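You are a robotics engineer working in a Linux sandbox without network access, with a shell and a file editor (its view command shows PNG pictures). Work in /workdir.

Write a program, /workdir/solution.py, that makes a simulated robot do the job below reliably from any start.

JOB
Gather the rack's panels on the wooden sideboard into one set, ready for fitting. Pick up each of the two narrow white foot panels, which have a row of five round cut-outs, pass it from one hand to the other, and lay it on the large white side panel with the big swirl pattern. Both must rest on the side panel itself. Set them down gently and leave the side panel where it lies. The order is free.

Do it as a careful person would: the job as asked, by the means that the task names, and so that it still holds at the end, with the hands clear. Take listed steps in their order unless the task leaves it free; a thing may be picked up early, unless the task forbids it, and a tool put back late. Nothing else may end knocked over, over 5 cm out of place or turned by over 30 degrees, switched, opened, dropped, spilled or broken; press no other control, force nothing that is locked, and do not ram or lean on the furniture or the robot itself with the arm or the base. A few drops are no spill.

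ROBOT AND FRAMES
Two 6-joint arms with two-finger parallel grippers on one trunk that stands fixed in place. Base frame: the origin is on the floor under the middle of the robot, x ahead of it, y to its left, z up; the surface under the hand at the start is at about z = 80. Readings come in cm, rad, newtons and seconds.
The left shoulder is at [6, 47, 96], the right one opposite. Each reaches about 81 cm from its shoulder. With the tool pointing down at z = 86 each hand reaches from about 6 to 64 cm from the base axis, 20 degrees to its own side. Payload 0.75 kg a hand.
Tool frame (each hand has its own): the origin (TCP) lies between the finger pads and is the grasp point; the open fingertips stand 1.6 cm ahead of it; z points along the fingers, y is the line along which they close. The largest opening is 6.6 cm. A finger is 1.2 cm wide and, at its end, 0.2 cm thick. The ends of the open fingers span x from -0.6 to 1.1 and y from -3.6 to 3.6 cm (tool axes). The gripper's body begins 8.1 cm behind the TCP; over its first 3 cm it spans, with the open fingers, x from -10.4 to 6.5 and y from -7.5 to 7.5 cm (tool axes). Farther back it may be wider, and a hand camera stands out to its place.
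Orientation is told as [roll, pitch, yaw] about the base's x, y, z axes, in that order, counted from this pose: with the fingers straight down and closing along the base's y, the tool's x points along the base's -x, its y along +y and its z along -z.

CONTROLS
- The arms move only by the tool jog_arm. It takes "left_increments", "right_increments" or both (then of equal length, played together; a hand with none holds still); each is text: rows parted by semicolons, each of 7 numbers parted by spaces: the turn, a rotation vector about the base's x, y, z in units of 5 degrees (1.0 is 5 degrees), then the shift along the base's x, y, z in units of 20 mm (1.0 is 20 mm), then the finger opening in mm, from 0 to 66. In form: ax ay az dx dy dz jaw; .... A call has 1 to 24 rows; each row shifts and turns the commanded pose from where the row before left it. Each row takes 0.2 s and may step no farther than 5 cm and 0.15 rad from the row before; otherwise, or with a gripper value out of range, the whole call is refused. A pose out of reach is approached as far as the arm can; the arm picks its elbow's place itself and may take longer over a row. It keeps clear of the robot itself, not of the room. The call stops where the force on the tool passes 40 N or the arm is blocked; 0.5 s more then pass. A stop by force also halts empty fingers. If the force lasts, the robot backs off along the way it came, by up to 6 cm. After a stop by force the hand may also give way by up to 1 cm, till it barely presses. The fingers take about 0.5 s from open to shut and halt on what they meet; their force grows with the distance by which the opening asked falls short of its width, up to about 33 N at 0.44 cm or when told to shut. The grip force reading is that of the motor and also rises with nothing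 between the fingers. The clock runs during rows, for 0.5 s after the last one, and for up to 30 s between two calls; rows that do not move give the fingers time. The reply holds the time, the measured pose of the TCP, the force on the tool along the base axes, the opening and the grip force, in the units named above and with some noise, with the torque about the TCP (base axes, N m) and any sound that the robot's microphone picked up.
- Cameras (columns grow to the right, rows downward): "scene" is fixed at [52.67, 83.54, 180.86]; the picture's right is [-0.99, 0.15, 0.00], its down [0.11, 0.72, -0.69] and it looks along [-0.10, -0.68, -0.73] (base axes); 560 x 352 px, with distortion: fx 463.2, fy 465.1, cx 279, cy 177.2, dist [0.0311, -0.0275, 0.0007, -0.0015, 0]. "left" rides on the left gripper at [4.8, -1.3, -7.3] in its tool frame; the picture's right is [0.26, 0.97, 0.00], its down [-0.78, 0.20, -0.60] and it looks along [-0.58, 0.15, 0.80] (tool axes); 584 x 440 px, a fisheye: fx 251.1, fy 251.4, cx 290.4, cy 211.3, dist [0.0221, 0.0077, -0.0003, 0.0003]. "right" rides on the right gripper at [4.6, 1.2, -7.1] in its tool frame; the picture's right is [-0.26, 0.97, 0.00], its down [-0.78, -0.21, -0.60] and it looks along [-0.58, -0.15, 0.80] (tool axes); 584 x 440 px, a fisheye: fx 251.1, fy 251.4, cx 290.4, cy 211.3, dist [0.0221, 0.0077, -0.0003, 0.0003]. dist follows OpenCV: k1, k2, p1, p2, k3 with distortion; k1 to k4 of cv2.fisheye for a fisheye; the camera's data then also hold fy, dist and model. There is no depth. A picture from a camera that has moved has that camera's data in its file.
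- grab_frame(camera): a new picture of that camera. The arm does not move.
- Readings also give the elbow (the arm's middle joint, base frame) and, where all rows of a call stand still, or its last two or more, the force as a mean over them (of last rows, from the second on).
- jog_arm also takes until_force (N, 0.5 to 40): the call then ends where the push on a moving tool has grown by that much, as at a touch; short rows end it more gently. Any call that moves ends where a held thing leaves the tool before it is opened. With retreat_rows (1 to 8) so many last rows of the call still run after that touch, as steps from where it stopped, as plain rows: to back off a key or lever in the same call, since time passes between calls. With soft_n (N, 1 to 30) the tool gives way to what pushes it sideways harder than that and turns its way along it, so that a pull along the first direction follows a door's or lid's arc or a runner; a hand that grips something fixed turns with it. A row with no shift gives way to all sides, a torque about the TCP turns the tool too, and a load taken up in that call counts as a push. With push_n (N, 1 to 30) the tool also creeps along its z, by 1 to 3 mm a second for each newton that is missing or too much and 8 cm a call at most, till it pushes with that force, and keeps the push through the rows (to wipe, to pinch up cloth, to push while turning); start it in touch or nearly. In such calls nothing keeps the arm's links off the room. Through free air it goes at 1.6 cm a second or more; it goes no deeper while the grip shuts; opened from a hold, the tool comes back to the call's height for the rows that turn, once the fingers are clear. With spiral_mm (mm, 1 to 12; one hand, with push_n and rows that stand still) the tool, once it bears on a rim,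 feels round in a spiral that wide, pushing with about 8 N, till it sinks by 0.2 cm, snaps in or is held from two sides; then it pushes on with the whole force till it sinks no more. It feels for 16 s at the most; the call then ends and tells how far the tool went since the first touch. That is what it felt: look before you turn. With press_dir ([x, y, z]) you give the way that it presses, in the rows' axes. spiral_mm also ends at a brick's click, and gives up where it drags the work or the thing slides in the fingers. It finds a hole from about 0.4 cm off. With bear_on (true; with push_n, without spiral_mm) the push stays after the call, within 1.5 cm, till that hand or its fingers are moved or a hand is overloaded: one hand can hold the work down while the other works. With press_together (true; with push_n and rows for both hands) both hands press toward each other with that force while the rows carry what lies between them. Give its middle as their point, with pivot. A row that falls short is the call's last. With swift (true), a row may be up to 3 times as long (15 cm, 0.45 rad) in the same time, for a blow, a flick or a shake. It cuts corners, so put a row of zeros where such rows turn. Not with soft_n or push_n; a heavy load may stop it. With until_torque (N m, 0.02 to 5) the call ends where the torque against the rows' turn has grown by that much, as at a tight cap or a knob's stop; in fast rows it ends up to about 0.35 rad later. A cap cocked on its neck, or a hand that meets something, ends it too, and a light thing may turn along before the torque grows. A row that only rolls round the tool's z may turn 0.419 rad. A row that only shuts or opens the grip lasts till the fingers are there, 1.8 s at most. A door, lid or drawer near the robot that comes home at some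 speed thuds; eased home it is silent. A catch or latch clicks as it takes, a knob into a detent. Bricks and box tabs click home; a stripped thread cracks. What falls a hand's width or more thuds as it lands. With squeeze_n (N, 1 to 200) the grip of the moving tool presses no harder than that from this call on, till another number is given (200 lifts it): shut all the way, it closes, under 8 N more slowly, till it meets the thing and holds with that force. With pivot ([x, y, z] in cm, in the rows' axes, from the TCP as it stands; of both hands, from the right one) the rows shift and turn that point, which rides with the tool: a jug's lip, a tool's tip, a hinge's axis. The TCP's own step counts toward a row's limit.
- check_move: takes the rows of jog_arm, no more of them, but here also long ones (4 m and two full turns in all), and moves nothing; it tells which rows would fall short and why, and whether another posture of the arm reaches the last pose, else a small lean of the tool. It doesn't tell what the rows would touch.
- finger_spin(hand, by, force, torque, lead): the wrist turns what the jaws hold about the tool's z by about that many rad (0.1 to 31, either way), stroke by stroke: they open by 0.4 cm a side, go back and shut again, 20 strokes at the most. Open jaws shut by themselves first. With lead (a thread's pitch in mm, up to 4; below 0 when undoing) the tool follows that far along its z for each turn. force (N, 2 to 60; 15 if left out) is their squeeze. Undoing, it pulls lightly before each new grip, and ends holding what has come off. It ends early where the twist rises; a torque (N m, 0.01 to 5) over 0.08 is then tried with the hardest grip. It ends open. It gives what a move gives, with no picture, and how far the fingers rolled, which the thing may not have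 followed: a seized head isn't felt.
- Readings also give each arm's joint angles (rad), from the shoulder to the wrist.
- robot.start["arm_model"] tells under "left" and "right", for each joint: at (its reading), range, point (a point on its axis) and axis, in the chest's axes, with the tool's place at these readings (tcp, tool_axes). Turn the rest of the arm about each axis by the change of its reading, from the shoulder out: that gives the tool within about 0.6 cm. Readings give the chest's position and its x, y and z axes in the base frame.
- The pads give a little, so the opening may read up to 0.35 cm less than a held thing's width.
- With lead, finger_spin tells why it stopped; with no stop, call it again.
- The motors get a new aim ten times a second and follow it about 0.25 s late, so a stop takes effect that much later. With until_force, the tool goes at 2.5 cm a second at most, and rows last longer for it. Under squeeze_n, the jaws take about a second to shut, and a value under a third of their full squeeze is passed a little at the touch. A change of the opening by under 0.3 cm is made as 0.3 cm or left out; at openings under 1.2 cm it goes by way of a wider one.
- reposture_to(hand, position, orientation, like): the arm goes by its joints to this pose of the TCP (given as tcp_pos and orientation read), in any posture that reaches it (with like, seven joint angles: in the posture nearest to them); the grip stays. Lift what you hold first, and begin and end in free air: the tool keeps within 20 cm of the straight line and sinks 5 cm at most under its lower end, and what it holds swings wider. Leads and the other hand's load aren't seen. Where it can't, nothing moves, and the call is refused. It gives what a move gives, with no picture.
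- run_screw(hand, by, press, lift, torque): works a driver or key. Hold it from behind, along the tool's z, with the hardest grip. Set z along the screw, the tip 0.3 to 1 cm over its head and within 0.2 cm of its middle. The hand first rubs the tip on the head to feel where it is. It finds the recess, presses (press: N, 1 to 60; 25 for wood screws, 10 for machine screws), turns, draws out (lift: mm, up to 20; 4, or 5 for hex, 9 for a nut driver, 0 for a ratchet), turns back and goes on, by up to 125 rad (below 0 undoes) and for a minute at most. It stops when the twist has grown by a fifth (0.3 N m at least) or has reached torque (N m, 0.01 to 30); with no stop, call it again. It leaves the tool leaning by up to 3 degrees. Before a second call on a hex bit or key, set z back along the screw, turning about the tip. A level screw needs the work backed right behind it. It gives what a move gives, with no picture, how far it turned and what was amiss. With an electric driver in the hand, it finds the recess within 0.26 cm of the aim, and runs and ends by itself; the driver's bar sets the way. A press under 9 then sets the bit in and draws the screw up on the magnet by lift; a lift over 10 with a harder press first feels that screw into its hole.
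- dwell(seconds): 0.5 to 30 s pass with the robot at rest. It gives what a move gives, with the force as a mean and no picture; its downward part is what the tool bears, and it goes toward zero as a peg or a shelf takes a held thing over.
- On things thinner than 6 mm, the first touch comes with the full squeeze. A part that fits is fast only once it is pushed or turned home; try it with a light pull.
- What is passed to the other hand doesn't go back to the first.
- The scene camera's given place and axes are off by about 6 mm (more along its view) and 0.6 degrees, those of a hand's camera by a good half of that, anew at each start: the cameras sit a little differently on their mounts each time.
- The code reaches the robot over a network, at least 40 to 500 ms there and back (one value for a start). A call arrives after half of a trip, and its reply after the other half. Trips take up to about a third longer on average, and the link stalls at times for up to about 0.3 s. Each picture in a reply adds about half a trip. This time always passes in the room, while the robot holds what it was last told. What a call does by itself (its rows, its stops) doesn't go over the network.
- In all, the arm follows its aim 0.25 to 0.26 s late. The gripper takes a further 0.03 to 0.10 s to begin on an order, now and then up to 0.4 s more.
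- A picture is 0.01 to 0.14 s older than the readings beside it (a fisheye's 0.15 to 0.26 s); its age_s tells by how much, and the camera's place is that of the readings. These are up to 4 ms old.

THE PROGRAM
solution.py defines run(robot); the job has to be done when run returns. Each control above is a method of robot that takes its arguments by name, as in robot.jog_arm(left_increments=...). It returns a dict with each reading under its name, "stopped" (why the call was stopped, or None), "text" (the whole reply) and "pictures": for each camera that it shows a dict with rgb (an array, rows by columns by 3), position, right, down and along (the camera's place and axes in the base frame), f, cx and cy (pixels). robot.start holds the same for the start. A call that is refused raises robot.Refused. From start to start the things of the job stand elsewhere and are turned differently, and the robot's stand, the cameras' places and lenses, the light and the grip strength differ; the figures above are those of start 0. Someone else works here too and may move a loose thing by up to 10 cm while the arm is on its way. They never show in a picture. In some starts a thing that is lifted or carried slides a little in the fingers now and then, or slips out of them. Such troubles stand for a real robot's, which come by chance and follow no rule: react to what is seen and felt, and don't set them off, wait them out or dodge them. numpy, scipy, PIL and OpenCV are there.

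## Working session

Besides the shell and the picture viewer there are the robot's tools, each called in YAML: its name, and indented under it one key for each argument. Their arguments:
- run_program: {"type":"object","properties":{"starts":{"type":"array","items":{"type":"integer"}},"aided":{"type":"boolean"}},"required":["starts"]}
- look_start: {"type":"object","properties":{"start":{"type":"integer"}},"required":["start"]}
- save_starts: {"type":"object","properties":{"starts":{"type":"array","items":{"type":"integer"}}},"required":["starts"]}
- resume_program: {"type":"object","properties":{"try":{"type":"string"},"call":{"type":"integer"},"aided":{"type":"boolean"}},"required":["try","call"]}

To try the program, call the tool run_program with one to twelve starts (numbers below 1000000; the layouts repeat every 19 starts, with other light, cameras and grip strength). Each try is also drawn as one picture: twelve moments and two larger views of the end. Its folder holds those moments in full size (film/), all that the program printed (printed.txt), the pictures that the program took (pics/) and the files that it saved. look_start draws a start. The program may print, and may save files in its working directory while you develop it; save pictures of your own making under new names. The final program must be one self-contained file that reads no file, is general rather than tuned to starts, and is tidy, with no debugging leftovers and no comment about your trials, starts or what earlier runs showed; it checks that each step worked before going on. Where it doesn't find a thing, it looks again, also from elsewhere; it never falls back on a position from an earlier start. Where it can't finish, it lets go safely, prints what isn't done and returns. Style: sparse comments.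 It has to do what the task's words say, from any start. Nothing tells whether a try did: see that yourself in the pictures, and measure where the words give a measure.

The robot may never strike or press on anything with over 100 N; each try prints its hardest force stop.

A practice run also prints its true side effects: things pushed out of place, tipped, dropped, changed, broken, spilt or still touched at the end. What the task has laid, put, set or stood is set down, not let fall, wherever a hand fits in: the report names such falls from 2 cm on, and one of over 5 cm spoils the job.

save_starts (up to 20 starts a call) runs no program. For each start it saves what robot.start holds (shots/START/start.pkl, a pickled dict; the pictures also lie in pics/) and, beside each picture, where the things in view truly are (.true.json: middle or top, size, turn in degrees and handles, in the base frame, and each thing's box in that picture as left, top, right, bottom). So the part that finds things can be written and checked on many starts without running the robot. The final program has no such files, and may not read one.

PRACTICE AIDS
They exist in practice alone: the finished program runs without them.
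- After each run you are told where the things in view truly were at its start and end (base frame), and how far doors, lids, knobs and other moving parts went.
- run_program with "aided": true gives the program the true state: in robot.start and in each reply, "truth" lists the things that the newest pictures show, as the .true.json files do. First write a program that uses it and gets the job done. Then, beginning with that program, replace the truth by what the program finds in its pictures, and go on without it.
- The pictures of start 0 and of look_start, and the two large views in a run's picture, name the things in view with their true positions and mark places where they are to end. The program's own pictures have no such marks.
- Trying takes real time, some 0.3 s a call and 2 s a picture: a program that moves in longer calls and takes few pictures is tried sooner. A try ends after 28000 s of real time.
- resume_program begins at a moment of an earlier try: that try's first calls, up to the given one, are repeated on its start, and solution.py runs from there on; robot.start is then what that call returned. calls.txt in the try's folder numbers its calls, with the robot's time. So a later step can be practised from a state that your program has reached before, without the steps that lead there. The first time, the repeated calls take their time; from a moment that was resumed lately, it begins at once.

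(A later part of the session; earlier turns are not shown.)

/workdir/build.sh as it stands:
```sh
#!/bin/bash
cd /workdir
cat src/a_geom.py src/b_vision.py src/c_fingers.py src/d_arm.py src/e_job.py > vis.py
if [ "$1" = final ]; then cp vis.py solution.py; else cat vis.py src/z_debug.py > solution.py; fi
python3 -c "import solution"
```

run_program:
  starts: [21,23,29,30,33,34,35,36]
  aided: true

```text
start 21: the program ran to its end; ended at 212 s after 126 calls; force stops 0; side effects: none; picture: runs/014_start21/film.png
truly, at the start (base frame, cm): white foot panel middle [48.0, 25.5, 81.4], turned 90.0 degrees; white side panel middle [48.0, 0.0, 81.5], turned -180.0 degrees; white foot panel middle [52.0, -44.8, 81.5], turned -65.0 degrees; blue liner cloth middle [48.0, -33.9, 80.1], its own corners [[61.2, -58.7, 80.1], [60.8, -10.7, 80.1], [35.1, -9.7, 80.1], [35.5, -57.6, 80.1]], 100% lying open; top sideboard drawer middle [42.4, -20.0, 63.1], slid to 0.0 (shut 0.0, open 28.8); desk lamp plug middle [68.8, -59.0, 93.0], turned -90.0 degrees
truly, at the end (base frame, cm): white foot panel middle [48.0, -7.6, 83.7], turned -91.0 degrees; white side panel middle [48.0, 0.0, 81.5], turned -180.0 degrees; white foot panel middle [48.5, 8.0, 83.6], turned 90.0 degrees; blue liner cloth middle [48.0, -33.9, 80.1], its own corners [[61.2, -58.7, 80.1], [60.8, -10.7, 80.1], [35.1, -9.6, 80.1], [35.5, -57.6, 80.1]], 100% lying open; tape measure middle [60.0, 43.0, 83.3], turned 180.0 degrees; desk lamp plug middle [68.8, -59.0, 93.0], turned -90.0 degrees; top sideboard drawer middle [42.4, -20.0, 63.1], slid to 0.0 (shut 0.0, open 28.8); desk lamp cord middle [66.0, -68.7, 81.7]; desk lamp middle [49.0, -76.0, 102.8], turned -120.0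 degrees
truly, parts that move: top sideboard drawer slides from 0 (shut) to 288 (open) mm: 0 at the start, 0 to 0 on the way, 0 at the end; left sideboard door turns from 0 (shut) to 108 (open) degrees: 0 at the start, 0 to 0 on the way, 0 at the end; desk lamp switch slides from 0 (shut) to 2 (open) mm: -0 at the start, -0 to -0 on the way, -0 at the end; right sideboard door turns from 0 (shut) to 108 (open) degrees: 0 at the start, 0 to 0 on the way, 0 at the end
#0 Trying injection ('carry', 0, 0.9)
#17 Trying again: (injected) the held thing left the tool
#126 Both foot panels lie on the side panel.
#126 END t 211.9 calls 126

start 23: the program ran to its end; ended at 224 s after 128 calls; force stops 0; side effects: none; picture: runs/014_start23/film.png
truly, at the start (base frame, cm): white foot panel middle [54.2, 33.0, 81.4], turned 93.0 degrees; white side panel middle [53.0, 5.0, 81.5], turned -180.0 degrees; white foot panel middle [47.7, -34.8, 81.5], turned 27.0 degrees; blue liner cloth middle [53.0, -28.8, 80.1], its own corners [[66.2, -53.7, 80.1], [65.8, -5.6, 80.1], [40.1, -4.6, 80.1], [40.5, -52.6, 80.1]], 100% lying open; top sideboard drawer middle [47.4, -15.0, 63.1], slid to 0.0 (shut 0.0, open 28.8)
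truly, at the end (base frame, cm): white foot panel middle [53.1, -2.8, 83.7], turned -91.0 degrees; white side panel middle [53.0, 5.0, 81.5], turned -180.0 degrees; white foot panel middle [53.1, 12.5, 83.6], turned -92.0 degrees; blue liner cloth middle [53.0, -28.8, 80.1], its own corners [[66.2, -53.7, 80.1], [65.8, -5.7, 80.1], [40.1, -4.6, 80.1], [40.5, -52.6, 80.1]], 100% lying open; tape measure middle [65.0, 48.1, 83.3], turned -180.0 degrees; desk lamp plug middle [73.8, -54.0, 93.0], turned -90.0 degrees; top sideboard drawer middle [47.4, -15.0, 63.1], slid to 0.0 (shut 0.0, open 28.8); desk lamp cord middle [71.0, -63.6, 81.7]; desk lamp middle [54.0, -71.0, 102.8], turned -120.0 degrees
truly, parts that move: top sideboard drawer slides from 0 (shut) to 288 (open) mm: 0 at the start, 0 to 0 on the way, 0 at the end; left sideboard door turns from 0 (shut) to 108 (open) degrees: 0 at the start, 0 to 0 on the way, 0 at the end
#0 Trying injection ('carry', 2, 0.9)
#68 Trying again: (injected) the held thing left the tool
#128 Both foot panels lie on the side panel.
#128 END t 223.8 calls 128

start 29: the program ran to its end; ended at 216 s after 131 calls; force stops 0; side effects: none; picture: runs/014_start29/film.png
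truly, at the start (base frame, cm): white foot panel middle [51.7, 35.5, 81.4], turned 88.0 degrees; white side panel middle [48.0, 5.0, 81.5], turned -180.0 degrees; white foot panel middle [45.8, -36.2, 81.6], turned 80.0 degrees; blue liner cloth middle [48.0, -28.8, 80.1], its own corners [[61.2, -53.6, 80.1], [60.8, -5.6, 80.1], [35.1, -4.6, 80.1], [35.5, -52.6, 80.1]], 100% lying open; top sideboard drawer middle [42.4, -15.0, 63.1], slid to 0.0 (shut 0.0, open 28.8); tape measure middle [60.0, 48.1, 83.3], turned -180.0 degrees
truly, at the end (base frame, cm): white foot panel middle [48.0, -2.3, 83.7], turned -90.0 degrees; white side panel middle [47.9, 5.0, 81.5], turned -180.0 degrees; white foot panel middle [48.0, 12.0, 83.6], turned -92.0 degrees; blue liner cloth middle [48.0, -28.8, 80.1], its own corners [[61.2, -53.6, 80.1], [60.8, -5.6, 80.1], [35.1, -4.6, 80.1], [35.5, -52.6, 80.1]], 100% lying open; tape measure middle [60.0, 48.1, 83.3], turned -180.0 degrees; desk lamp plug middle [68.8, -54.0, 93.0], turned -90.0 degrees; top sideboard drawer middle [42.4, -15.0, 63.1], slid to 0.0 (shut 0.0, open 28.8); desk lamp cord middle [66.0, -63.6, 81.7]; desk lamp middle [49.0, -71.0, 102.8], turned -120.0 degrees
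truly, parts that move: top sideboard drawer slides from 0 (shut) to 288 (open) mm: 0 at the start, 0 to 0 on the way, 0 at the end; left sideboard door turns from 0 (shut) to 108 (open) degrees: 0 at the start, 0 to 0 on the way, 0 at the end; desk lamp switch slides from 0 (shut) to 2 (open) mm: -0 at the start, -0 to -0 on the way, -0 at the end
#0 Trying injection ('take', 3, 1)
#72 Trying again: the foot panel is no longer there
#131 Both foot panels lie on the side panel.
#131 END t 215.6 calls 131

start 30: the program ran to its end; ended at 219 s after 114 calls; force stops 0; side effects: none; picture: runs/014_start30/film.png
truly, at the start (base frame, cm): white foot panel middle [48.0, 35.5, 81.4], turned 90.0 degrees; white side panel middle [48.0, 10.0, 81.5], turned -180.0 degrees; white foot panel middle [50.3, -28.8, 81.5], turned 125.0 degrees; blue liner cloth middle [48.0, -23.8, 80.1], its own corners [[61.2, -48.7, 80.1], [60.9, -0.7, 80.1], [35.2, 0.4, 80.1], [35.5, -47.6, 80.1]], 100% lying open; top sideboard drawer middle [42.4, -10.0, 63.1], slid to 0.0 (shut 0.0, open 28.8)
truly, at the end (base frame, cm): white foot panel middle [48.2, 2.3, 83.7], turned -91.0 degrees; white side panel middle [48.0, 10.0, 81.5], turned 180.0 degrees; white foot panel middle [48.5, 17.3, 83.6], turned -91.0 degrees; blue liner cloth middle [48.0, -23.8, 80.1], its own corners [[61.2, -48.7, 80.1], [60.9, -0.7, 80.1], [35.2, 0.4, 80.1], [35.5, -47.6, 80.1]], 100% lying open; tape measure middle [60.0, 53.1, 83.3], turned -180.0 degrees; desk lamp plug middle [68.8, -49.0, 93.0], turned -90.0 degrees; top sideboard drawer middle [42.4, -10.0, 63.1], slid to 0.0 (shut 0.0, open 28.8); desk lamp cord middle [66.0, -58.6, 81.7]; desk lamp middle [49.0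, -66.0, 102.8], turned -120.0 degrees
truly, parts that move: top sideboard drawer slides from 0 (shut) to 288 (open) mm: 0 at the start, 0 to 0 on the way, 0 at the end; left sideboard door turns from 0 (shut) to 108 (open) degrees: 0 at the start, 0 to 0 on the way, 0 at the end
#0 Trying injection ('shift', 0, 2, [4, 5, 0])
#114 Both foot panels lie on the side panel.
#114 END t 218.6 calls 114

start 33: the program ran to its end; ended at 192 s after 111 calls; force stops 0; side effects: none; picture: runs/014_start33/film.png
truly, at the start (base frame, cm): white foot panel middle [48.0, 35.5, 81.4], turned 90.0 degrees; white side panel middle [48.0, 10.0, 81.5], turned -180.0 degrees; white foot panel middle [50.0, -21.5, 81.6], turned -97.0 degrees; blue liner cloth middle [48.0, -23.9, 80.1], its own corners [[61.2, -48.7, 80.1], [60.8, -0.7, 80.1], [35.1, 0.3, 80.1], [35.4, -47.6, 80.1]], 100% lying open; top sideboard drawer middle [42.4, -10.0, 63.1], slid to 0.0 (shut 0.0, open 28.8); tape measure middle [60.0, 53.0, 83.3], turned 180.0 degrees
truly, at the end (base frame, cm): white foot panel middle [48.0, 2.3, 83.7], turned -91.0 degrees; white side panel middle [47.9, 10.0, 81.5], turned -180.0 degrees; white foot panel middle [48.3, 17.9, 83.6], turned 89.0 degrees; blue liner cloth middle [48.0, -23.8, 80.1], its own corners [[61.1, -48.6, 80.1], [60.8, -0.7, 80.1], [35.1, 0.4, 80.1], [35.4, -47.5, 80.1]], 100% lying open; tape measure middle [60.0, 53.0, 83.3], turned 180.0 degrees; desk lamp plug middle [68.8, -49.0, 93.0], turned -90.0 degrees; top sideboard drawer middle [42.4, -10.0, 63.1], slid to 0.0 (shut 0.0, open 28.8); desk lamp cord middle [66.0, -58.7, 81.7]; desk lamp middle [49.0, -66.0, 102.8], turned -120.0 degrees
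truly, parts that move: top sideboard drawer slides from 0 (shut) to 288 (open) mm: 0 at the start, 0 to 0 on the way, 0 at the end; left sideboard door turns from 0 (shut) to 108 (open) degrees: 0 at the start, 0 to 0 on the way, 0 at the end
#0 Trying injection ('shift', 2, 1, [-6, -6, 0])
#111 Both foot panels lie on the side panel.
#111 END t 191.5 calls 111

start 34: the program ran to its end; ended at 212 s after 126 calls; force stops 0; side effects: foot panel was dropped, not set down; white foot panel was let fall 9 cm into its place; picture: runs/014_start34/film.png
truly, at the start (base frame, cm): white foot panel middle [51.8, 33.7, 81.4], turned 76.0 degrees; white side panel middle [53.0, 5.0, 81.5], turned -180.0 degrees; white foot panel middle [53.5, -36.5, 81.6], turned 102.0 degrees; blue liner cloth middle [53.0, -28.8, 80.1], its own corners [[66.2, -53.7, 80.1], [65.8, -5.6, 80.1], [40.1, -4.6, 80.1], [40.5, -52.6, 80.1]], 100% lying open; top sideboard drawer middle [47.4, -15.0, 63.1], slid to 0.0 (shut 0.0, open 28.8)
truly, at the end (base frame, cm): white foot panel middle [53.1, -2.6, 83.7], turned -91.0 degrees; white side panel middle [53.0, 5.1, 81.5], turned -180.0 degrees; white foot panel middle [53.2, 12.2, 83.6], turned -91.0 degrees; blue liner cloth middle [53.0, -28.8, 80.1], its own corners [[66.2, -53.6, 80.1], [65.9, -5.6, 80.1], [40.1, -4.6, 80.1], [40.4, -52.5, 80.1]], 100% lying open; tape measure middle [65.0, 48.1, 83.3], turned -180.0 degrees; desk lamp plug middle [73.8, -54.0, 93.0], turned -90.0 degrees; top sideboard drawer middle [47.4, -15.0, 63.1], slid to 0.0 (shut 0.0, open 28.8); desk lamp cord middle [71.0, -63.6, 81.7]; desk lamp middle [54.0, -71.0, 102.8], turned -120.0 degrees
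truly, parts that move: top sideboard drawer slides from 0 (shut) to 288 (open) mm: 0 at the start, 0 to 0 on the way, 0 at the end; left sideboard door turns from 0 (shut) to 108 (open) degrees: 0 at the start, 0 to 0 on the way, 0 at the end; desk lamp switch slides from 0 (shut) to 2 (open) mm: -0 at the start, -0 to -0 on the way, -0 at the end
#0 Trying injection ('carry', 3, 0.95)
#86 Trying again: (injected) the held thing left the tool
#126 Both foot panels lie on the side panel.
#126 END t 212.2 calls 126

start 35: the program ran to its end; ended at 195 s after 114 calls; force stops 0; side effects: none; picture: runs/014_start35/film.png
truly, at the start (base frame, cm): white foot panel middle [48.0, 25.5, 81.4], turned 90.0 degrees; white side panel middle [48.0, 0.0, 81.5], turned 180.0 degrees; white foot panel middle [45.5, -33.3, 81.6], turned 107.0 degrees; blue liner cloth middle [48.0, -33.9, 80.1], its own corners [[61.2, -58.7, 80.1], [60.8, -10.7, 80.1], [35.1, -9.6, 80.1], [35.4, -57.6, 80.1]], 100% lying open; top sideboard drawer middle [42.4, -20.0, 63.1], slid to 0.0 (shut 0.0, open 28.8)
truly, at the end (base frame, cm): white foot panel middle [47.8, -7.4, 83.7], turned -91.0 degrees; white side panel middle [47.9, -0.1, 81.5], turned -180.0 degrees; white foot panel middle [48.2, 7.1, 83.6], turned -91.0 degrees; blue liner cloth middle [48.0, -33.9, 80.1], its own corners [[61.2, -58.7, 80.1], [60.9, -10.7, 80.1], [35.1, -9.6, 80.1], [35.4, -57.6, 80.1]], 100% lying open; tape measure middle [60.0, 43.0, 83.3], turned 180.0 degrees; desk lamp plug middle [68.8, -59.0, 93.0], turned -90.0 degrees; top sideboard drawer middle [42.4, -20.0, 63.1], slid to 0.0 (shut 0.0, open 28.8); desk lamp cord middle [66.0, -68.7, 81.7]; desk lamp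 middle [49.0, -76.0, 102.8], turned -120.0 degrees
truly, parts that move: top sideboard drawer slides from 0 (shut) to 288 (open) mm: 0 at the start, 0 to 0 on the way, 0 at the end; left sideboard door turns from 0 (shut) to 108 (open) degrees: 0 at the start, 0 to 0 on the way, 0 at the end
#0 Trying injection ('shift', 2, 3, [2, -2, 0])
#114 Both foot panels lie on the side panel.
#114 END t 194.7 calls 114

start 36: the program ran to its end; ended at 264 s after 130 calls; force stops 0; side effects: none; picture: runs/014_start36/film.png
truly, at the start (base frame, cm): white foot panel middle [45.7, 39.4, 81.4], turned -91.0 degrees; white side panel middle [48.0, 10.0, 81.5], turned -180.0 degrees; white foot panel middle [45.3, -23.9, 81.5], turned 51.0 degrees; blue liner cloth middle [48.0, -23.8, 80.1], its own corners [[61.2, -48.6, 80.1], [60.8, -0.6, 80.1], [35.1, 0.4, 80.1], [35.5, -47.6, 80.1]], 100% lying open; top sideboard drawer middle [42.4, -10.0, 63.1], slid to 0.0 (shut 0.0, open 28.8); tape measure middle [60.0, 53.0, 83.3], turned 180.0 degrees
truly, at the end (base frame, cm): white foot panel middle [48.0, 3.0, 83.7], turned 90.0 degrees; white side panel middle [48.0, 9.9, 81.5], turned -180.0 degrees; white foot panel middle [48.5, 17.2, 83.6], turned -90.0 degrees; blue liner cloth middle [48.0, -23.8, 80.1], its own corners [[61.1, -48.6, 80.1], [60.9, -0.6, 80.1], [35.1, 0.4, 80.1], [35.4, -47.4, 80.1]], 100% lying open; tape measure middle [60.0, 53.0, 83.3], turned 180.0 degrees; desk lamp plug middle [68.8, -49.0, 93.0], turned -90.0 degrees; top sideboard drawer middle [42.4, -10.0, 63.1], slid to 0.0 (shut 0.0, open 28.8); desk lamp cord middle [66.0, -58.7, 81.7]; desk lamp middle [49.0, -66.0, 102.8], turned -120.0 degrees
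truly, parts that move: top sideboard drawer slides from 0 (shut) to 288 (open) mm: 0 at the start, 0 to 0 on the way, 0 at the end; left sideboard door turns from 0 (shut) to 108 (open) degrees: 0 at the start, 0 to 0 on the way, 0 at the end
#0 Trying injection ('carry', 2, 0.15)
#68 Trying again: (injected) the held thing left the tool
#130 Both foot panels lie on the side panel.
#130 END t 263.9 calls 130
```

```bash
cd /workdir && ./build.sh; rm -f log.txt; grep -c "_PLAN" solution.py
```

```text
0
```

run_program:
  starts: [203,204,205,206,207,208,209,210,211,212,213,214]

```text
start 203: the program ran to its end; ended at 229 s after 110 calls; force stops 0; side effects: none; picture: runs/015_start203/film.png
truly, at the start (base frame, cm): white foot panel middle [45.2, 33.7, 81.4], turned 82.0 degrees; white side panel middle [48.0, 5.0, 81.5], turned -180.0 degrees; white foot panel middle [37.9, -34.9, 81.5], turned 24.0 degrees; blue liner cloth middle [48.0, -28.8, 80.1], its own corners [[61.2, -53.7, 80.1], [60.8, -5.6, 80.1], [35.1, -4.7, 80.1], [35.5, -52.6, 80.1]], 100% lying open; top sideboard drawer middle [42.4, -15.0, 63.1], slid to 0.0 (shut 0.0, open 28.8); tape measure middle [60.0, 48.1, 83.3], turned -180.0 degrees
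truly, at the end (base frame, cm): white foot panel middle [48.4, -2.5, 83.7], turned -90.0 degrees; white side panel middle [48.2, 5.4, 81.5], turned -180.0 degrees; white foot panel middle [48.6, 12.3, 83.6], turned -91.0 degrees; blue liner cloth middle [48.0, -28.8, 80.1], its own corners [[61.2, -53.7, 80.1], [60.8, -5.6, 80.1], [35.1, -4.6, 80.1], [35.5, -52.6, 80.1]], 100% lying open; tape measure middle [60.0, 48.1, 83.3], turned -180.0 degrees; desk lamp plug middle [68.8, -54.0, 93.0], turned -90.0 degrees; top sideboard drawer middle [42.4, -15.0, 63.1], slid to 0.0 (shut 0.0, open 28.8); desk lamp cord middle [66.0, -63.6, 81.7]; desk lamp middle [49.0, -71.0, 102.8], turned -120.0 degrees
truly, parts that move: top sideboard drawer slides from 0 (shut) to 288 (open) mm: 0 at the start, 0 to 0 on the way, 0 at the end; left sideboard door turns from 0 (shut) to 108 (open) degrees: 0 at the start, 0 to 0 on the way, 0 at the end
#110 Both foot panels lie on the side panel.
#110 END t 229.2 calls 110

start 204: the program ran to its end; ended at 215 s after 106 calls; force stops 0; side effects: none; picture: runs/015_start204/film.png
truly, at the start (base frame, cm): white foot panel middle [48.0, 35.5, 81.4], turned 90.0 degrees; white side panel middle [48.0, 10.0, 81.5], turned -180.0 degrees; white foot panel middle [50.0, -21.5, 81.6], turned -97.0 degrees; blue liner cloth middle [48.0, -23.9, 80.1], its own corners [[61.2, -48.7, 80.1], [60.8, -0.7, 80.1], [35.1, 0.3, 80.1], [35.4, -47.6, 80.1]], 100% lying open; top sideboard drawer middle [42.4, -10.0, 63.1], slid to 0.0 (shut 0.0, open 28.8)
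truly, at the end (base frame, cm): white foot panel middle [48.1, 2.2, 83.7], turned -91.0 degrees; white side panel middle [48.0, 10.0, 81.5], turned 180.0 degrees; white foot panel middle [48.2, 17.7, 83.6], turned 90.0 degrees; blue liner cloth middle [48.0, -23.8, 80.1], its own corners [[61.1, -48.6, 80.1], [60.8, -0.7, 80.1], [35.1, 0.3, 80.1], [35.4, -47.5, 80.1]], 100% lying open; tape measure middle [60.0, 53.0, 83.3], turned 180.0 degrees; desk lamp plug middle [68.8, -49.0, 93.0], turned -90.0 degrees; top sideboard drawer middle [42.4, -10.0, 63.1], slid to 0.0 (shut 0.0, open 28.8); desk lamp cord middle [66.0, -58.7, 81.7]; desk lamp middle [49.0, -66.0, 102.8], turned -120.0 degrees
truly, parts that move: top sideboard drawer slides from 0 (shut) to 288 (open) mm: 0 at the start, 0 to 0 on the way, 0 at the end; left sideboard door turns from 0 (shut) to 108 (open) degrees: 0 at the start, 0 to 0 on the way, 0 at the end
#106 Both foot panels lie on the side panel.
#106 END t 214.7 calls 106

start 205: the program ran to its end; ended at 202 s after 104 calls; force stops 0; side effects: none; picture: runs/015_start205/film.png
truly, at the start (base frame, cm): white foot panel middle [51.8, 33.7, 81.4], turned 76.0 degrees; white side panel middle [53.0, 5.0, 81.5], turned -180.0 degrees; white foot panel middle [53.5, -36.5, 81.6], turned 102.0 degrees; blue liner cloth middle [53.0, -28.8, 80.1], its own corners [[66.2, -53.7, 80.1], [65.8, -5.6, 80.1], [40.1, -4.6, 80.1], [40.5, -52.6, 80.1]], 100% lying open; top sideboard drawer middle [47.4, -15.0, 63.1], slid to 0.0 (shut 0.0, open 28.8)
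truly, at the end (base frame, cm): white foot panel middle [53.4, -2.6, 83.7], turned -90.0 degrees; white side panel middle [53.0, 5.1, 81.5], turned -180.0 degrees; white foot panel middle [53.3, 12.0, 83.6], turned -90.0 degrees; blue liner cloth middle [53.0, -28.8, 80.1], its own corners [[66.2, -53.7, 80.1], [65.9, -5.6, 80.1], [40.2, -4.6, 80.1], [40.5, -52.6, 80.1]], 100% lying open; tape measure middle [65.0, 48.1, 83.3], turned -180.0 degrees; desk lamp plug middle [73.8, -54.0, 93.0], turned -90.0 degrees; top sideboard drawer middle [47.4, -15.0, 63.1], slid to 0.0 (shut 0.0, open 28.8); desk lamp cord middle [71.0, -63.6, 81.7]; desk lamp middle [54.0, -71.0, 102.8], turned -120.0 degrees
truly, parts that move: top sideboard drawer slides from 0 (shut) to 288 (open) mm: 0 at the start, 0 to 0 on the way, 0 at the end; left sideboard door turns from 0 (shut) to 108 (open) degrees: 0 at the start, 0 to 0 on the way, 0 at the end; desk lamp switch slides from 0 (shut) to 2 (open) mm: -0 at the start, -0 to -0 on the way, -0 at the end
#104 Both foot panels lie on the side panel.
#104 END t 201.6 calls 104

start 206: the program ran to its end; ended at 196 s after 105 calls; force stops 0; side effects: none; picture: runs/015_start206/film.png
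truly, at the start (base frame, cm): white foot panel middle [48.0, 25.5, 81.4], turned 90.0 degrees; white side panel middle [48.0, 0.0, 81.5], turned 180.0 degrees; white foot panel middle [45.5, -33.3, 81.6], turned 107.0 degrees; blue liner cloth middle [48.0, -33.9, 80.1], its own corners [[61.2, -58.7, 80.1], [60.8, -10.7, 80.1], [35.1, -9.6, 80.1], [35.4, -57.6, 80.1]], 100% lying open; top sideboard drawer middle [42.4, -20.0, 63.1], slid to 0.0 (shut 0.0, open 28.8); tape measure middle [60.0, 43.0, 83.3], turned 180.0 degrees
truly, at the end (base frame, cm): white foot panel middle [47.9, -7.7, 83.7], turned -91.0 degrees; white side panel middle [47.9, 0.0, 81.5], turned -180.0 degrees; white foot panel middle [48.2, 7.0, 83.6], turned -91.0 degrees; blue liner cloth middle [48.0, -33.8, 80.1], its own corners [[61.1, -58.7, 80.1], [60.9, -10.7, 80.1], [35.1, -9.6, 80.1], [35.4, -57.5, 80.1]], 100% lying open; tape measure middle [60.0, 43.0, 83.3], turned 180.0 degrees; desk lamp plug middle [68.8, -59.0, 93.0], turned -90.0 degrees; top sideboard drawer middle [42.4, -20.0, 63.1], slid to 0.0 (shut 0.0, open 28.8); desk lamp cord middle [66.0, -68.7, 81.7]; desk lamp middle [49.0, -76.0, 102.8], turned -120.0 degrees
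truly, parts that move: top sideboard drawer slides from 0 (shut) to 288 (open) mm: 0 at the start, 0 to 0 on the way, 0 at the end; left sideboard door turns from 0 (shut) to 108 (open) degrees: 0 at the start, 0 to 0 on the way, 0 at the end
#105 Both foot panels lie on the side panel.
#105 END t 195.9 calls 105

start 207: the program ran to its end; ended at 192 s after 106 calls; force stops 0; side effects: none; picture: runs/015_start207/film.png
truly, at the start (base frame, cm): white foot panel middle [45.7, 39.4, 81.4], turned -91.0 degrees; white side panel middle [48.0, 10.0, 81.5], turned -180.0 degrees; white foot panel middle [45.3, -23.9, 81.5], turned 51.0 degrees; blue liner cloth middle [48.0, -23.8, 80.1], its own corners [[61.2, -48.6, 80.1], [60.8, -0.6, 80.1], [35.1, 0.4, 80.1], [35.5, -47.6, 80.1]], 100% lying open; top sideboard drawer middle [42.4, -10.0, 63.1], slid to 0.0 (shut 0.0, open 28.8); tape measure middle [60.0, 53.0, 83.3], turned 180.0 degrees
truly, at the end (base frame, cm): white foot panel middle [47.9, 3.3, 83.7], turned 89.0 degrees; white side panel middle [48.0, 10.0, 81.5], turned -180.0 degrees; white foot panel middle [48.1, 17.3, 83.6], turned -92.0 degrees; blue liner cloth middle [48.0, -23.8, 80.1], its own corners [[61.2, -48.7, 80.1], [60.9, -0.6, 80.1], [35.1, 0.4, 80.1], [35.5, -47.6, 80.1]], 100% lying open; tape measure middle [60.0, 53.0, 83.3], turned 180.0 degrees; desk lamp plug middle [68.8, -49.0, 93.0], turned -90.0 degrees; top sideboard drawer middle [42.4, -10.0, 63.1], slid to 0.0 (shut 0.0, open 28.8); desk lamp cord middle [66.0, -58.7, 81.7]; desk lamp middle [49.0, -66.0, 102.8], turned -120.0 degrees
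truly, parts that move: top sideboard drawer slides from 0 (shut) to 288 (open) mm: 0 at the start, 0 to 0 on the way, 0 at the end; left sideboard door turns from 0 (shut) to 108 (open) degrees: 0 at the start, 0 to 0 on the way, 0 at the end
#106 Both foot panels lie on the side panel.
#106 END t 192.2 calls 106

start 208: the program ran to its end; ended at 357 s after 178 calls; force stops 0; side effects: none; picture: runs/015_start208/film.png
truly, at the start (base frame, cm): white foot panel middle [41.7, 36.7, 81.4], turned -162.0 degrees; white side panel middle [48.0, 0.0, 81.5], turned -180.0 degrees; white foot panel middle [51.6, -33.5, 81.5], turned -108.0 degrees; blue liner cloth middle [48.0, -33.9, 80.1], its own corners [[61.2, -58.7, 80.1], [60.8, -10.7, 80.1], [35.1, -9.6, 80.1], [35.4, -57.6, 80.1]], 100% lying open; top sideboard drawer middle [42.4, -20.0, 63.1], slid to 0.0 (shut 0.0, open 28.8)
truly, at the end (base frame, cm): white foot panel middle [48.3, -6.9, 83.7], turned 90.0 degrees; white side panel middle [47.9, 0.2, 81.5], turned -180.0 degrees; white foot panel middle [48.1, 8.1, 83.6], turned 90.0 degrees; blue liner cloth middle [48.0, -33.8, 80.1], its own corners [[61.2, -58.7, 80.1], [60.9, -10.7, 80.1], [35.2, -9.6, 80.1], [35.5, -57.6, 80.1]], 100% lying open; tape measure middle [60.0, 43.0, 83.3], turned 180.0 degrees; desk lamp plug middle [68.8, -59.0, 93.0], turned -90.0 degrees; top sideboard drawer middle [42.4, -20.0, 63.1], slid to 0.0 (shut 0.0, open 28.8); desk lamp cord middle [66.0, -68.7, 81.7]; desk lamp middle [49.0, -76.0, 102.8], turned -120.0 degrees
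truly, parts that move: top sideboard drawer slides from 0 (shut) to 288 (open) mm: 0 at the start, 0 to 0 on the way, 0 at the end; middle sideboard drawer slides from 0 (shut) to 288 (open) mm: 0 at the start, 0 to 0 on the way, 0 at the end
#55 Trying again: the foot panel does not rest well on the rims
#87 Trying again: the foot panel does not rest well on the rims
#178 Both foot panels lie on the side panel.
#178 END t 356.8 calls 178

start 209: the program ran to its end; ended at 197 s after 105 calls; force stops 0; side effects: none; picture: runs/015_start209/film.png
truly, at the start (base frame, cm): white foot panel middle [48.0, 30.5, 81.4], turned 90.0 degrees; white side panel middle [48.0, 5.0, 81.5], turned 180.0 degrees; white foot panel middle [53.8, -35.5, 81.5], turned 141.0 degrees; blue liner cloth middle [48.0, -28.9, 80.1], its own corners [[61.2, -53.7, 80.1], [60.8, -5.7, 80.1], [35.1, -4.7, 80.1], [35.4, -52.6, 80.1]], 100% lying open; top sideboard drawer middle [42.4, -15.0, 63.1], slid to 0.0 (shut 0.0, open 28.8); tape measure middle [60.0, 48.0, 83.3], turned 180.0 degrees
truly, at the end (base frame, cm): white foot panel middle [48.0, -3.0, 83.7], turned -91.0 degrees; white side panel middle [47.9, 4.9, 81.5], turned -180.0 degrees; white foot panel middle [48.5, 11.8, 83.6], turned -91.0 degrees; blue liner cloth middle [48.0, -28.8, 80.1], its own corners [[61.2, -53.7, 80.1], [60.8, -5.7, 80.1], [35.1, -4.6, 80.1], [35.4, -52.6, 80.1]], 100% lying open; tape measure middle [60.0, 48.0, 83.3], turned 180.0 degrees; desk lamp plug middle [68.8, -54.0, 93.0], turned -90.0 degrees; top sideboard drawer middle [42.4, -15.0, 63.1], slid to 0.0 (shut 0.0, open 28.8); desk lamp cord middle [66.0, -63.7, 81.7]; desk lamp middle [49.0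, -71.0, 102.8], turned -120.0 degrees
truly, parts that move: top sideboard drawer slides from 0 (shut) to 288 (open) mm: 0 at the start, 0 to 0 on the way, 0 at the end; left sideboard door turns from 0 (shut) to 108 (open) degrees: 0 at the start, 0 to 0 on the way, 0 at the end
#105 Both foot panels lie on the side panel.
#105 END t 196.9 calls 105

start 210: the program ran to its end; ended at 189 s after 105 calls; force stops 0; side effects: none; picture: runs/015_start210/film.png
truly, at the start (base frame, cm): white foot panel middle [53.0, 30.5, 81.4], turned 90.0 degrees; white side panel middle [53.0, 5.0, 81.5], turned 180.0 degrees; white foot panel middle [51.7, -33.2, 81.6], turned -61.0 degrees; blue liner cloth middle [53.0, -28.9, 80.1], its own corners [[66.2, -53.7, 80.1], [65.9, -5.7, 80.1], [40.1, -4.6, 80.1], [40.4, -52.6, 80.1]], 100% lying open; top sideboard drawer middle [47.4, -15.0, 63.1], slid to 0.0 (shut 0.0, open 28.8)
truly, at the end (base frame, cm): white foot panel middle [53.3, -2.9, 83.7], turned -91.0 degrees; white side panel middle [53.0, 5.0, 81.5], turned -180.0 degrees; white foot panel middle [53.0, 13.2, 83.6], turned 88.0 degrees; blue liner cloth middle [53.0, -28.8, 80.1], its own corners [[66.2, -53.7, 80.1], [65.9, -5.7, 80.1], [40.1, -4.6, 80.1], [40.4, -52.6, 80.1]], 100% lying open; tape measure middle [65.0, 48.0, 83.3], turned 180.0 degrees; desk lamp plug middle [73.8, -54.0, 93.0], turned -90.0 degrees; top sideboard drawer middle [47.4, -15.0, 63.1], slid to 0.0 (shut 0.0, open 28.8); desk lamp cord middle [71.0, -63.7, 81.7]; desk lamp middle [54.0, -71.0, 102.8], turned -120.0 degrees
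truly, parts that move: top sideboard drawer slides from 0 (shut) to 288 (open) mm: 0 at the start, 0 to 0 on the way, 0 at the end; left sideboard door turns from 0 (shut) to 108 (open) degrees: 0 at the start, 0 to 0 on the way, 0 at the end; desk lamp switch slides from 0 (shut) to 2 (open) mm: -0 at the start, -0 to -0 on the way, -0 at the end
#105 Both foot panels lie on the side panel.
#105 END t 189.1 calls 105

start 211: the program ran to its end; ended at 193 s after 105 calls; force stops 0; side effects: none; picture: runs/015_start211/film.png
truly, at the start (base frame, cm): white foot panel middle [48.0, 25.5, 81.4], turned 90.0 degrees; white side panel middle [48.0, 0.0, 81.5], turned -180.0 degrees; white foot panel middle [52.0, -44.8, 81.5], turned -65.0 degrees; blue liner cloth middle [48.0, -33.9, 80.1], its own corners [[61.2, -58.7, 80.1], [60.8, -10.7, 80.1], [35.1, -9.7, 80.1], [35.5, -57.6, 80.1]], 100% lying open; top sideboard drawer middle [42.4, -20.0, 63.1], slid to 0.0 (shut 0.0, open 28.8); desk lamp plug middle [68.8, -59.0, 93.0], turned -90.0 degrees
truly, at the end (base frame, cm): white foot panel middle [48.2, -7.6, 83.7], turned -90.0 degrees; white side panel middle [48.0, 0.0, 81.5], turned 180.0 degrees; white foot panel middle [48.4, 8.6, 83.6], turned 88.0 degrees; blue liner cloth middle [48.0, -33.8, 80.1], its own corners [[61.1, -58.7, 80.1], [60.9, -10.7, 80.1], [35.1, -9.6, 80.1], [35.4, -57.5, 80.1]], 100% lying open; tape measure middle [60.0, 43.0, 83.3], turned 180.0 degrees; desk lamp plug middle [68.8, -59.0, 93.0], turned -90.0 degrees; top sideboard drawer middle [42.4, -20.0, 63.1], slid to 0.0 (shut 0.0, open 28.8); desk lamp cord middle [66.0, -68.7, 81.7]; desk lamp middle [49.0, -76.0, 102.8], turned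 -120.0 degrees
truly, parts that move: top sideboard drawer slides from 0 (shut) to 288 (open) mm: 0 at the start, 0 to 0 on the way, 0 at the end; left sideboard door turns from 0 (shut) to 108 (open) degrees: 0 at the start, 0 to 0 on the way, 0 at the end; desk lamp switch slides from 0 (shut) to 2 (open) mm: -0 at the start, -0 to -0 on the way, -0 at the end
#105 Both foot panels lie on the side panel.
#105 END t 192.8 calls 105

start 212: the program ran to its end; ended at 288 s after 145 calls; force stops 0; side effects: basket liner was pushed out of place; white foot panel was let fall 5 cm into its place; picture: runs/015_start212/film.png
truly, at the start (base frame, cm): white foot panel middle [53.0, 25.5, 81.4], turned 90.0 degrees; white side panel middle [53.0, 0.0, 81.5], turned 180.0 degrees; white foot panel middle [47.3, -33.1, 81.5], turned -123.0 degrees; blue liner cloth middle [53.0, -33.9, 80.1], its own corners [[66.2, -58.6, 80.1], [65.8, -10.7, 80.1], [40.1, -9.7, 80.1], [40.5, -57.6, 80.1]], 100% lying open; top sideboard drawer middle [47.4, -20.0, 63.1], slid to 0.0 (shut 0.0, open 28.8); tape measure middle [65.0, 43.0, 83.3], turned 180.0 degrees
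truly, at the end (base frame, cm): white foot panel middle [52.3, -2.8, 83.6], turned -83.0 degrees; white side panel middle [50.9, 4.6, 81.5], turned -173.0 degrees; white foot panel middle [53.2, 8.5, 83.6], turned 96.0 degrees; tape measure middle [65.0, 43.0, 83.3], turned 180.0 degrees; desk lamp plug middle [73.8, -59.0, 93.0], turned -90.0 degrees; blue liner cloth middle [50.1, 0.8, 82.3], its own corners [[55.4, 8.2, 80.8], [64.8, -9.9, 82.9], [40.1, -9.6, 80.1], [61.2, -1.8, 83.4]], 46% lying open; top sideboard drawer middle [47.4, -20.0, 63.1], slid to 0.0 (shut 0.0, open 28.8); desk lamp cord middle [71.0, -68.7, 81.7]; desk lamp middle [54.0, -76.0, 102.8], turned -120.0 degrees
truly, parts that move: top sideboard drawer slides from 0 (shut) to 288 (open) mm: 0 at the start, 0 to 0 on the way, 0 at the end; left sideboard door turns from 0 (shut) to 108 (open) degrees: 0 at the start, 0 to 0 on the way, 0 at the end
#103 Trying again: the side panel does not show
#108 Trying again: the side panel does not show
#113 Trying again: the side panel does not show
#118 Trying again: the side panel does not show
#123 Trying again: the side panel does not show
#128 Trying again: the side panel does not show
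#133 Trying again: the side panel does not show
#138 Trying again: the side panel does not show
#145 Not done (too many tries): 1 of the 2 foot panels still to be laid.
#145 END t 288.0 calls 145

start 213: the program ran to its end; ended at 220 s after 106 calls; force stops 0; side effects: none; picture: runs/015_start213/film.png
truly, at the start (base frame, cm): white foot panel middle [54.2, 33.0, 81.4], turned 93.0 degrees; white side panel middle [53.0, 5.0, 81.5], turned -180.0 degrees; white foot panel middle [47.7, -34.8, 81.5], turned 27.0 degrees; blue liner cloth middle [53.0, -28.8, 80.1], its own corners [[66.2, -53.7, 80.1], [65.8, -5.6, 80.1], [40.1, -4.6, 80.1], [40.5, -52.6, 80.1]], 100% lying open
truly, at the end (base frame, cm): white foot panel middle [53.1, -2.8, 83.7], turned -91.0 degrees; white side panel middle [53.0, 5.0, 81.5], turned 180.0 degrees; white foot panel middle [53.0, 12.2, 83.6], turned -90.0 degrees; blue liner cloth middle [53.0, -28.8, 80.1], its own corners [[66.2, -53.6, 80.1], [65.8, -5.6, 80.1], [40.1, -4.6, 80.1], [40.5, -52.6, 80.1]], 100% lying open; tape measure middle [65.0, 48.1, 83.3], turned -180.0 degrees; desk lamp plug middle [73.8, -54.0, 93.0], turned -90.0 degrees; top sideboard drawer middle [47.4, -15.0, 63.1], slid to 0.0 (shut 0.0, open 28.8); desk lamp cord middle [71.0, -63.6, 81.7]; desk lamp middle [54.0, -71.0, 102.8], turned -120.0 degrees
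truly, parts that move: top sideboard drawer slides from 0 (shut) to 288 (open) mm: 0 at the start, 0 to 0 on the way, 0 at the end; left sideboard door turns from 0 (shut) to 108 (open) degrees: 0 at the start, 0 to 0 on the way, 0 at the end
#106 Both foot panels lie on the side panel.
#106 END t 219.9 calls 106

start 214: the program ran to its end; ended at 202 s after 106 calls; force stops 0; side effects: none; picture: runs/015_start214/film.png
truly, at the start (base frame, cm): white foot panel middle [48.0, 25.5, 81.4], turned 90.0 degrees; white side panel middle [48.0, 0.0, 81.5], turned 180.0 degrees; white foot panel middle [43.0, -29.4, 81.5], turned 76.0 degrees; blue liner cloth middle [48.0, -33.9, 80.1], its own corners [[61.2, -58.7, 80.1], [60.8, -10.7, 80.1], [35.1, -9.7, 80.1], [35.4, -57.6, 80.1]], 100% lying open
truly, at the end (base frame, cm): white foot panel middle [48.3, -7.7, 83.7], turned -91.0 degrees; white side panel middle [48.0, 0.0, 81.5], turned -180.0 degrees; white foot panel middle [48.3, 7.1, 83.6], turned -91.0 degrees; blue liner cloth middle [48.0, -33.8, 80.1], its own corners [[61.2, -58.7, 80.1], [60.9, -10.7, 80.1], [35.1, -9.7, 80.1], [35.4, -57.6, 80.1]], 100% lying open; tape measure middle [60.0, 43.0, 83.3], turned 180.0 degrees; desk lamp plug middle [68.8, -59.0, 93.0], turned -90.0 degrees; desk lamp cord middle [66.0, -68.7, 81.7]; desk lamp middle [49.0, -76.0, 102.8], turned -120.0 degrees
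truly, parts that move: top sideboard drawer slides from 0 (shut) to 288 (open) mm: 0 at the start, 0 to 0 on the way, 0 at the end; left sideboard door turns from 0 (shut) to 108 (open) degrees: 0 at the start, 0 to 0 on the way, 0 at the end
#106 Both foot panels lie on the side panel.
#106 END t 202.2 calls 106
```

View /workdir/runs/015_start212/film.png

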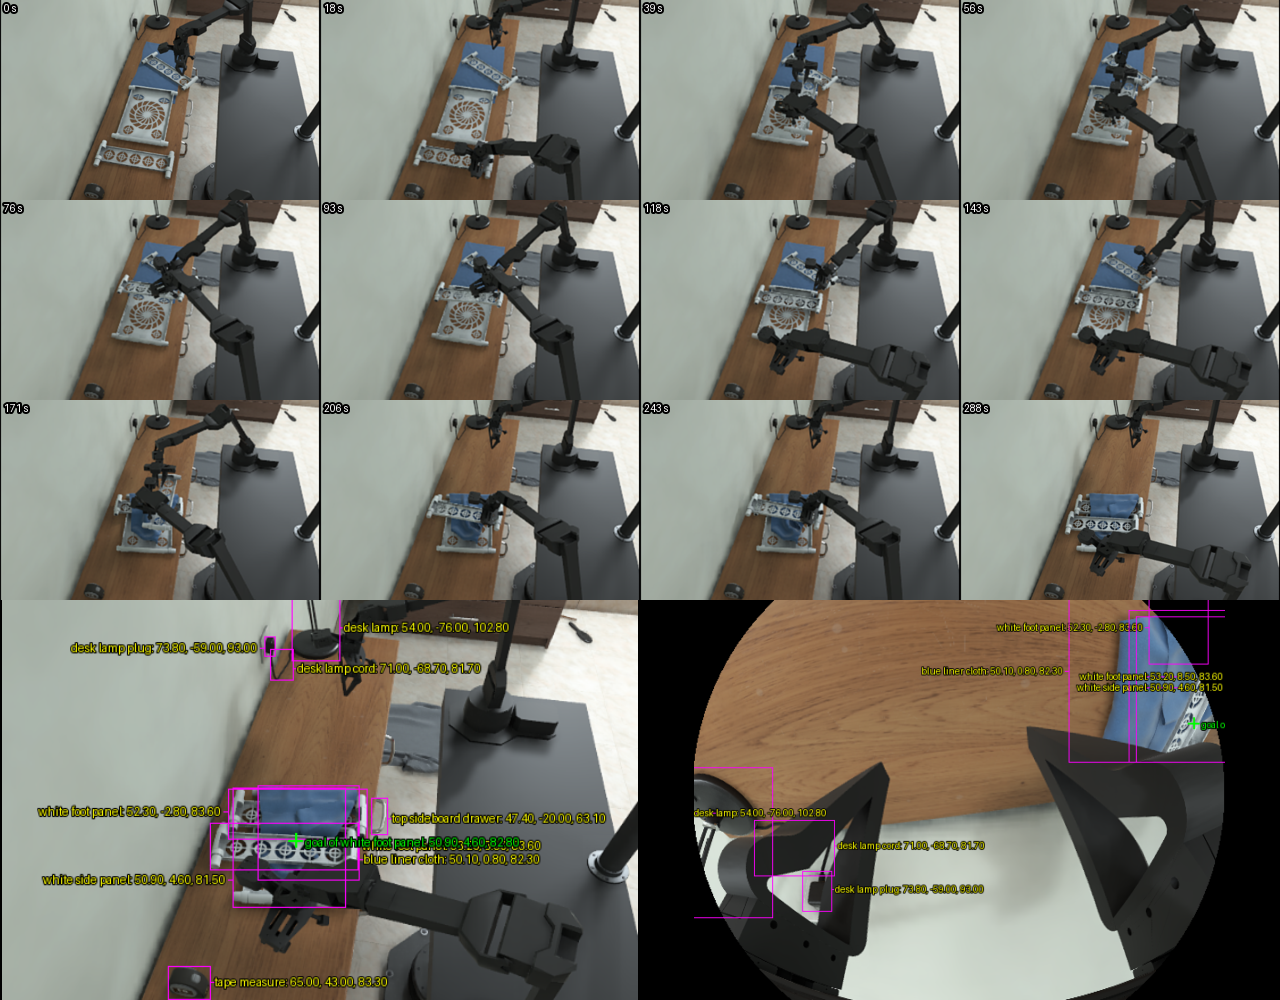

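```bash
cd /workdir && awk '/== find_foot right/{c++} c==1' runs/015_start212/log.txt | head -48 | cut -c1-200; cat mont.py
```

```text
== find_foot right
  #67 t127.2 r rows3 -> [41.1, -37.12, 97.62] F[14.1, 2.9, 2.4] w6.61 g0 
  #68 pic right
      find FOOT 1.1s 701/0.84/0 [48.79 -33.35 80.43 | r-0.9 p-4.0 y-31.1] [700, 495, 38, 29, -8, -72, -129]
== take right [48.79 -33.35 80.43 | r-0.9 p-4.0 y-31.1]
  #69 t131.3 r rows9 -> [36.59, -30.23, 88.84] F[-4.7, -6.0, 1.4] w6.61 g0 
  #70 pic right
      find FOOT 0.4s 528/0.82/0 [48.55 -30.89 81.41 | r1.2 p-2.8 y-28.9] [525, -38, -58, -121, -141, -190, -306]
      find FOOT 0.9s 531/0.83/0 [48.54 -30.91 81.42 | r1.0 p-2.9 y-29.0] [527, 525, -19, -126, -137, -145, -306]
      off_grip [ 1.05 -1.48  6.4 ] [-1.85 -2.57 -2.44]
  #71 t134.3 r rows3 -> [37.36, -29.1, 86.32] F[-7.4, -5.4, 3.4] w2.58 g0 
      nudge [ 0.8   1.24 -2.56] err [ 0.01 -0.1   0.04] [ 0.1 -0.2 -0.2] dq [ -20   70   -2   21 -114  -33] got [ -21   69    0   19 -117  -32] way [ 1.  1. -1. -1.  1.  1.] sag [ 0.13  0.16 -0.31]
  #72 pic right
      find FOOT 0.3s 329/0.91/0 [48.40 -30.89 81.27 | r1.3 p-2.6 y-28.8] [329, 329, 328, 328, 328, -35, -51, -62]
      off_grip [ 0.24 -0.    3.92] [ 0.1  -0.34 -0.38]
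  #73 t137.1 r rows6 -> [37.86, -29.6, 83.81] F[0.2, 1.5, 6.4] w2.58 g0 
      nudge [ 0.7  -0.31 -2.39] err [-0.2  -0.15 -0.11] [-0.1  0.3  0.2] dq [-25  65  11 -34 -75  23] got [-26  65  14 -39 -77  23] way [-1.  1. -1.  1. -1. -1.] sag [ 0.38  0.33 -0.21]
  #74 pic right
      find FOOT 0.3s 275/0.88/0 [48.16 -30.79 81.17 | r1.6 p-2.4 y-28.6] [275, 275, 274, 274, -41, -44]
      off_grip [ 0.16 -0.2   1.47] [-0.5  -0.04 -0.09]
  #75 t139.3 r rows4 -> [38.34, -29.74, 82.4] F[-8.6, -3.9, 10.1] w2.58 g0 
      nudge [ 0.49 -0.01 -1.45] err [-0.03 -0.08  0.05] [-0.2  0.1  0.1] dq [-12  43   3 -32 -51  31] got [-16  42   1 -31 -45  28] way [-1.  1.  1. -1. -1.  1.] sag [ 0.38  0.33 -0.21]
  #76 pic right
      find FOOT 0.2s 257/0.88/0 [48.19 -30.74 81.20 | r2.2 p-3.0 y-28.5] [256, 256]
      off_grip [ 0.08 -0.13  0.17] [-0.77  0.58 -0.07]
  #77 t141.1 r rows2 -> [38.43, -29.75, 82.42] F[-5.1, -3.3, 4.2] w2.58 g0 
  #78 t142.8 r rows4 -> [38.47, -29.78, 82.42] F[-1.4, 0.5, 3.4] w0.19 g25 
== check_grip right
  #79 pic right
      find FOOT 0.2s 219/0.96/0 [48.25 -30.85 81.12 | r2.5 p-2.3 y-28.0] [219, 219, 219, 33, -49]
      off_grip [ 0.07 -0.01  0.16] [-1.07 -0.17 -0.46]
== hand_over right left
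== carry right [44.00 0.00 90.50 | r0.0 p0.0 y90.0]
  #80 t149.1 r rows24 -> [44.16, -16.95, 92.33] F[-12.7, -9.6, -2.8] w0.23 g25 
  #81 t151.4 r rows8 -> [47.94, -9.16, 92.21] F[-17.6, -14.3, -3.4] w0.23 g25 
== check_grip right
  #82 pic right
      find FOOT 0.2s 163/0.74/0 [44.34 -0.04 90.20 | r2.6 p1.4 y89.3] [162, 162, 162, 162]
      off_grip [ 0.14 -0.03  0.3 ] [-1.91 -1.98 -0.19]
== take left [44.34 -0.04 90.20 | r-2.6 p-1.4 y-90.7] right
  #83 t155.3 l rows12 -> [48.62, 11.55, 98.63] F[-19.2, 12.7, -6.3] w6.61 g0 
  #84 pic left
      find FOOT 0.4s 465/0.72/0 [44.57 -1.25 91.77 | r-5.8 p0.1 y-91.6] [461, -57, -68, -124, -163, -174, -226]
      find FOOT 1.0s 465/0.72/0 [44.57 -1.25 91.77 | r-5.8 p0.1 y-91.6] [463, 197, 8, -12, -79, -104, -194]
      off_grip [-1.76 -0.47  5.56] [ 3.79 -3.15  1.22]
  #85 t158.5 l rows3 -> [49.15, 9.09, 96.91] F[-25.3, 17.2, -7.2] w2.58 g0 
      nudge [ 0.34 -2.5  -1.8 ] err [0.11 0.   0.05] [ 0.2 -0.3  0.2] dq [  39  151 -211  -24  130   64] got [  37  178 -271  -24  158   74] way [ 1.  1. -1.  1.  1. -1.] sag [ 0.16 -0.05  0.3 ]
  #86 pic left
"""mont.py RUN [indices of the program's pictures, 0-based, negatives allowed] -> tmp/a.png"""
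import cv2,numpy as np,glob,sys,re,os
run=glob.glob('/workdir/runs/%s*'%sys.argv[1])[0]
f=[x for x in sorted(glob.glob(run+'/pics/*.png')) if '/000_' not in x]
calls=[int(m) for m in re.findall(r'#(\d+) pic',open(run+('/log.txt' if os.path.exists(run+'/log.txt') else '/printed.txt')).read())]
if len(calls)!=len(f): calls=[int(l.split()[0]) for l in open(run+'/calls.txt') if 'grab_frame' in l][-len(f):]
by=dict(zip(calls,f))
if __name__=='__main__':
    want=[int(a) for a in sys.argv[2:]] or calls
    ims=[]
    for c in want:
        im=np.zeros((440,584,3),np.uint8); a=cv2.imread(by[c]); im[:a.shape[0],:a.shape[1]]=a
        cv2.putText(im,'#%d %s'%(c,os.path.basename(by[c])[:-4]),(5,25),0,0.7,(0,0,255),2); ims.append(im)
    w=3 if len(ims)<=9 else 5
    w=min(w,len(ims))
    while len(ims)%w: ims.append(ims[0]*0)
    M=np.vstack([np.hstack(ims[k:k+w]) for k in range(0,len(ims),w)])
    if w==5: M=cv2.resize(M,None,fx=.6,fy=.6,interpolation=cv2.INTER_AREA)
    cv2.imwrite('/workdir/tmp/a.png',M)
```

```bash
cd /workdir && python3 mont.py 015_start212 72 74 76 79 82 84
```

```text
(no output)
```

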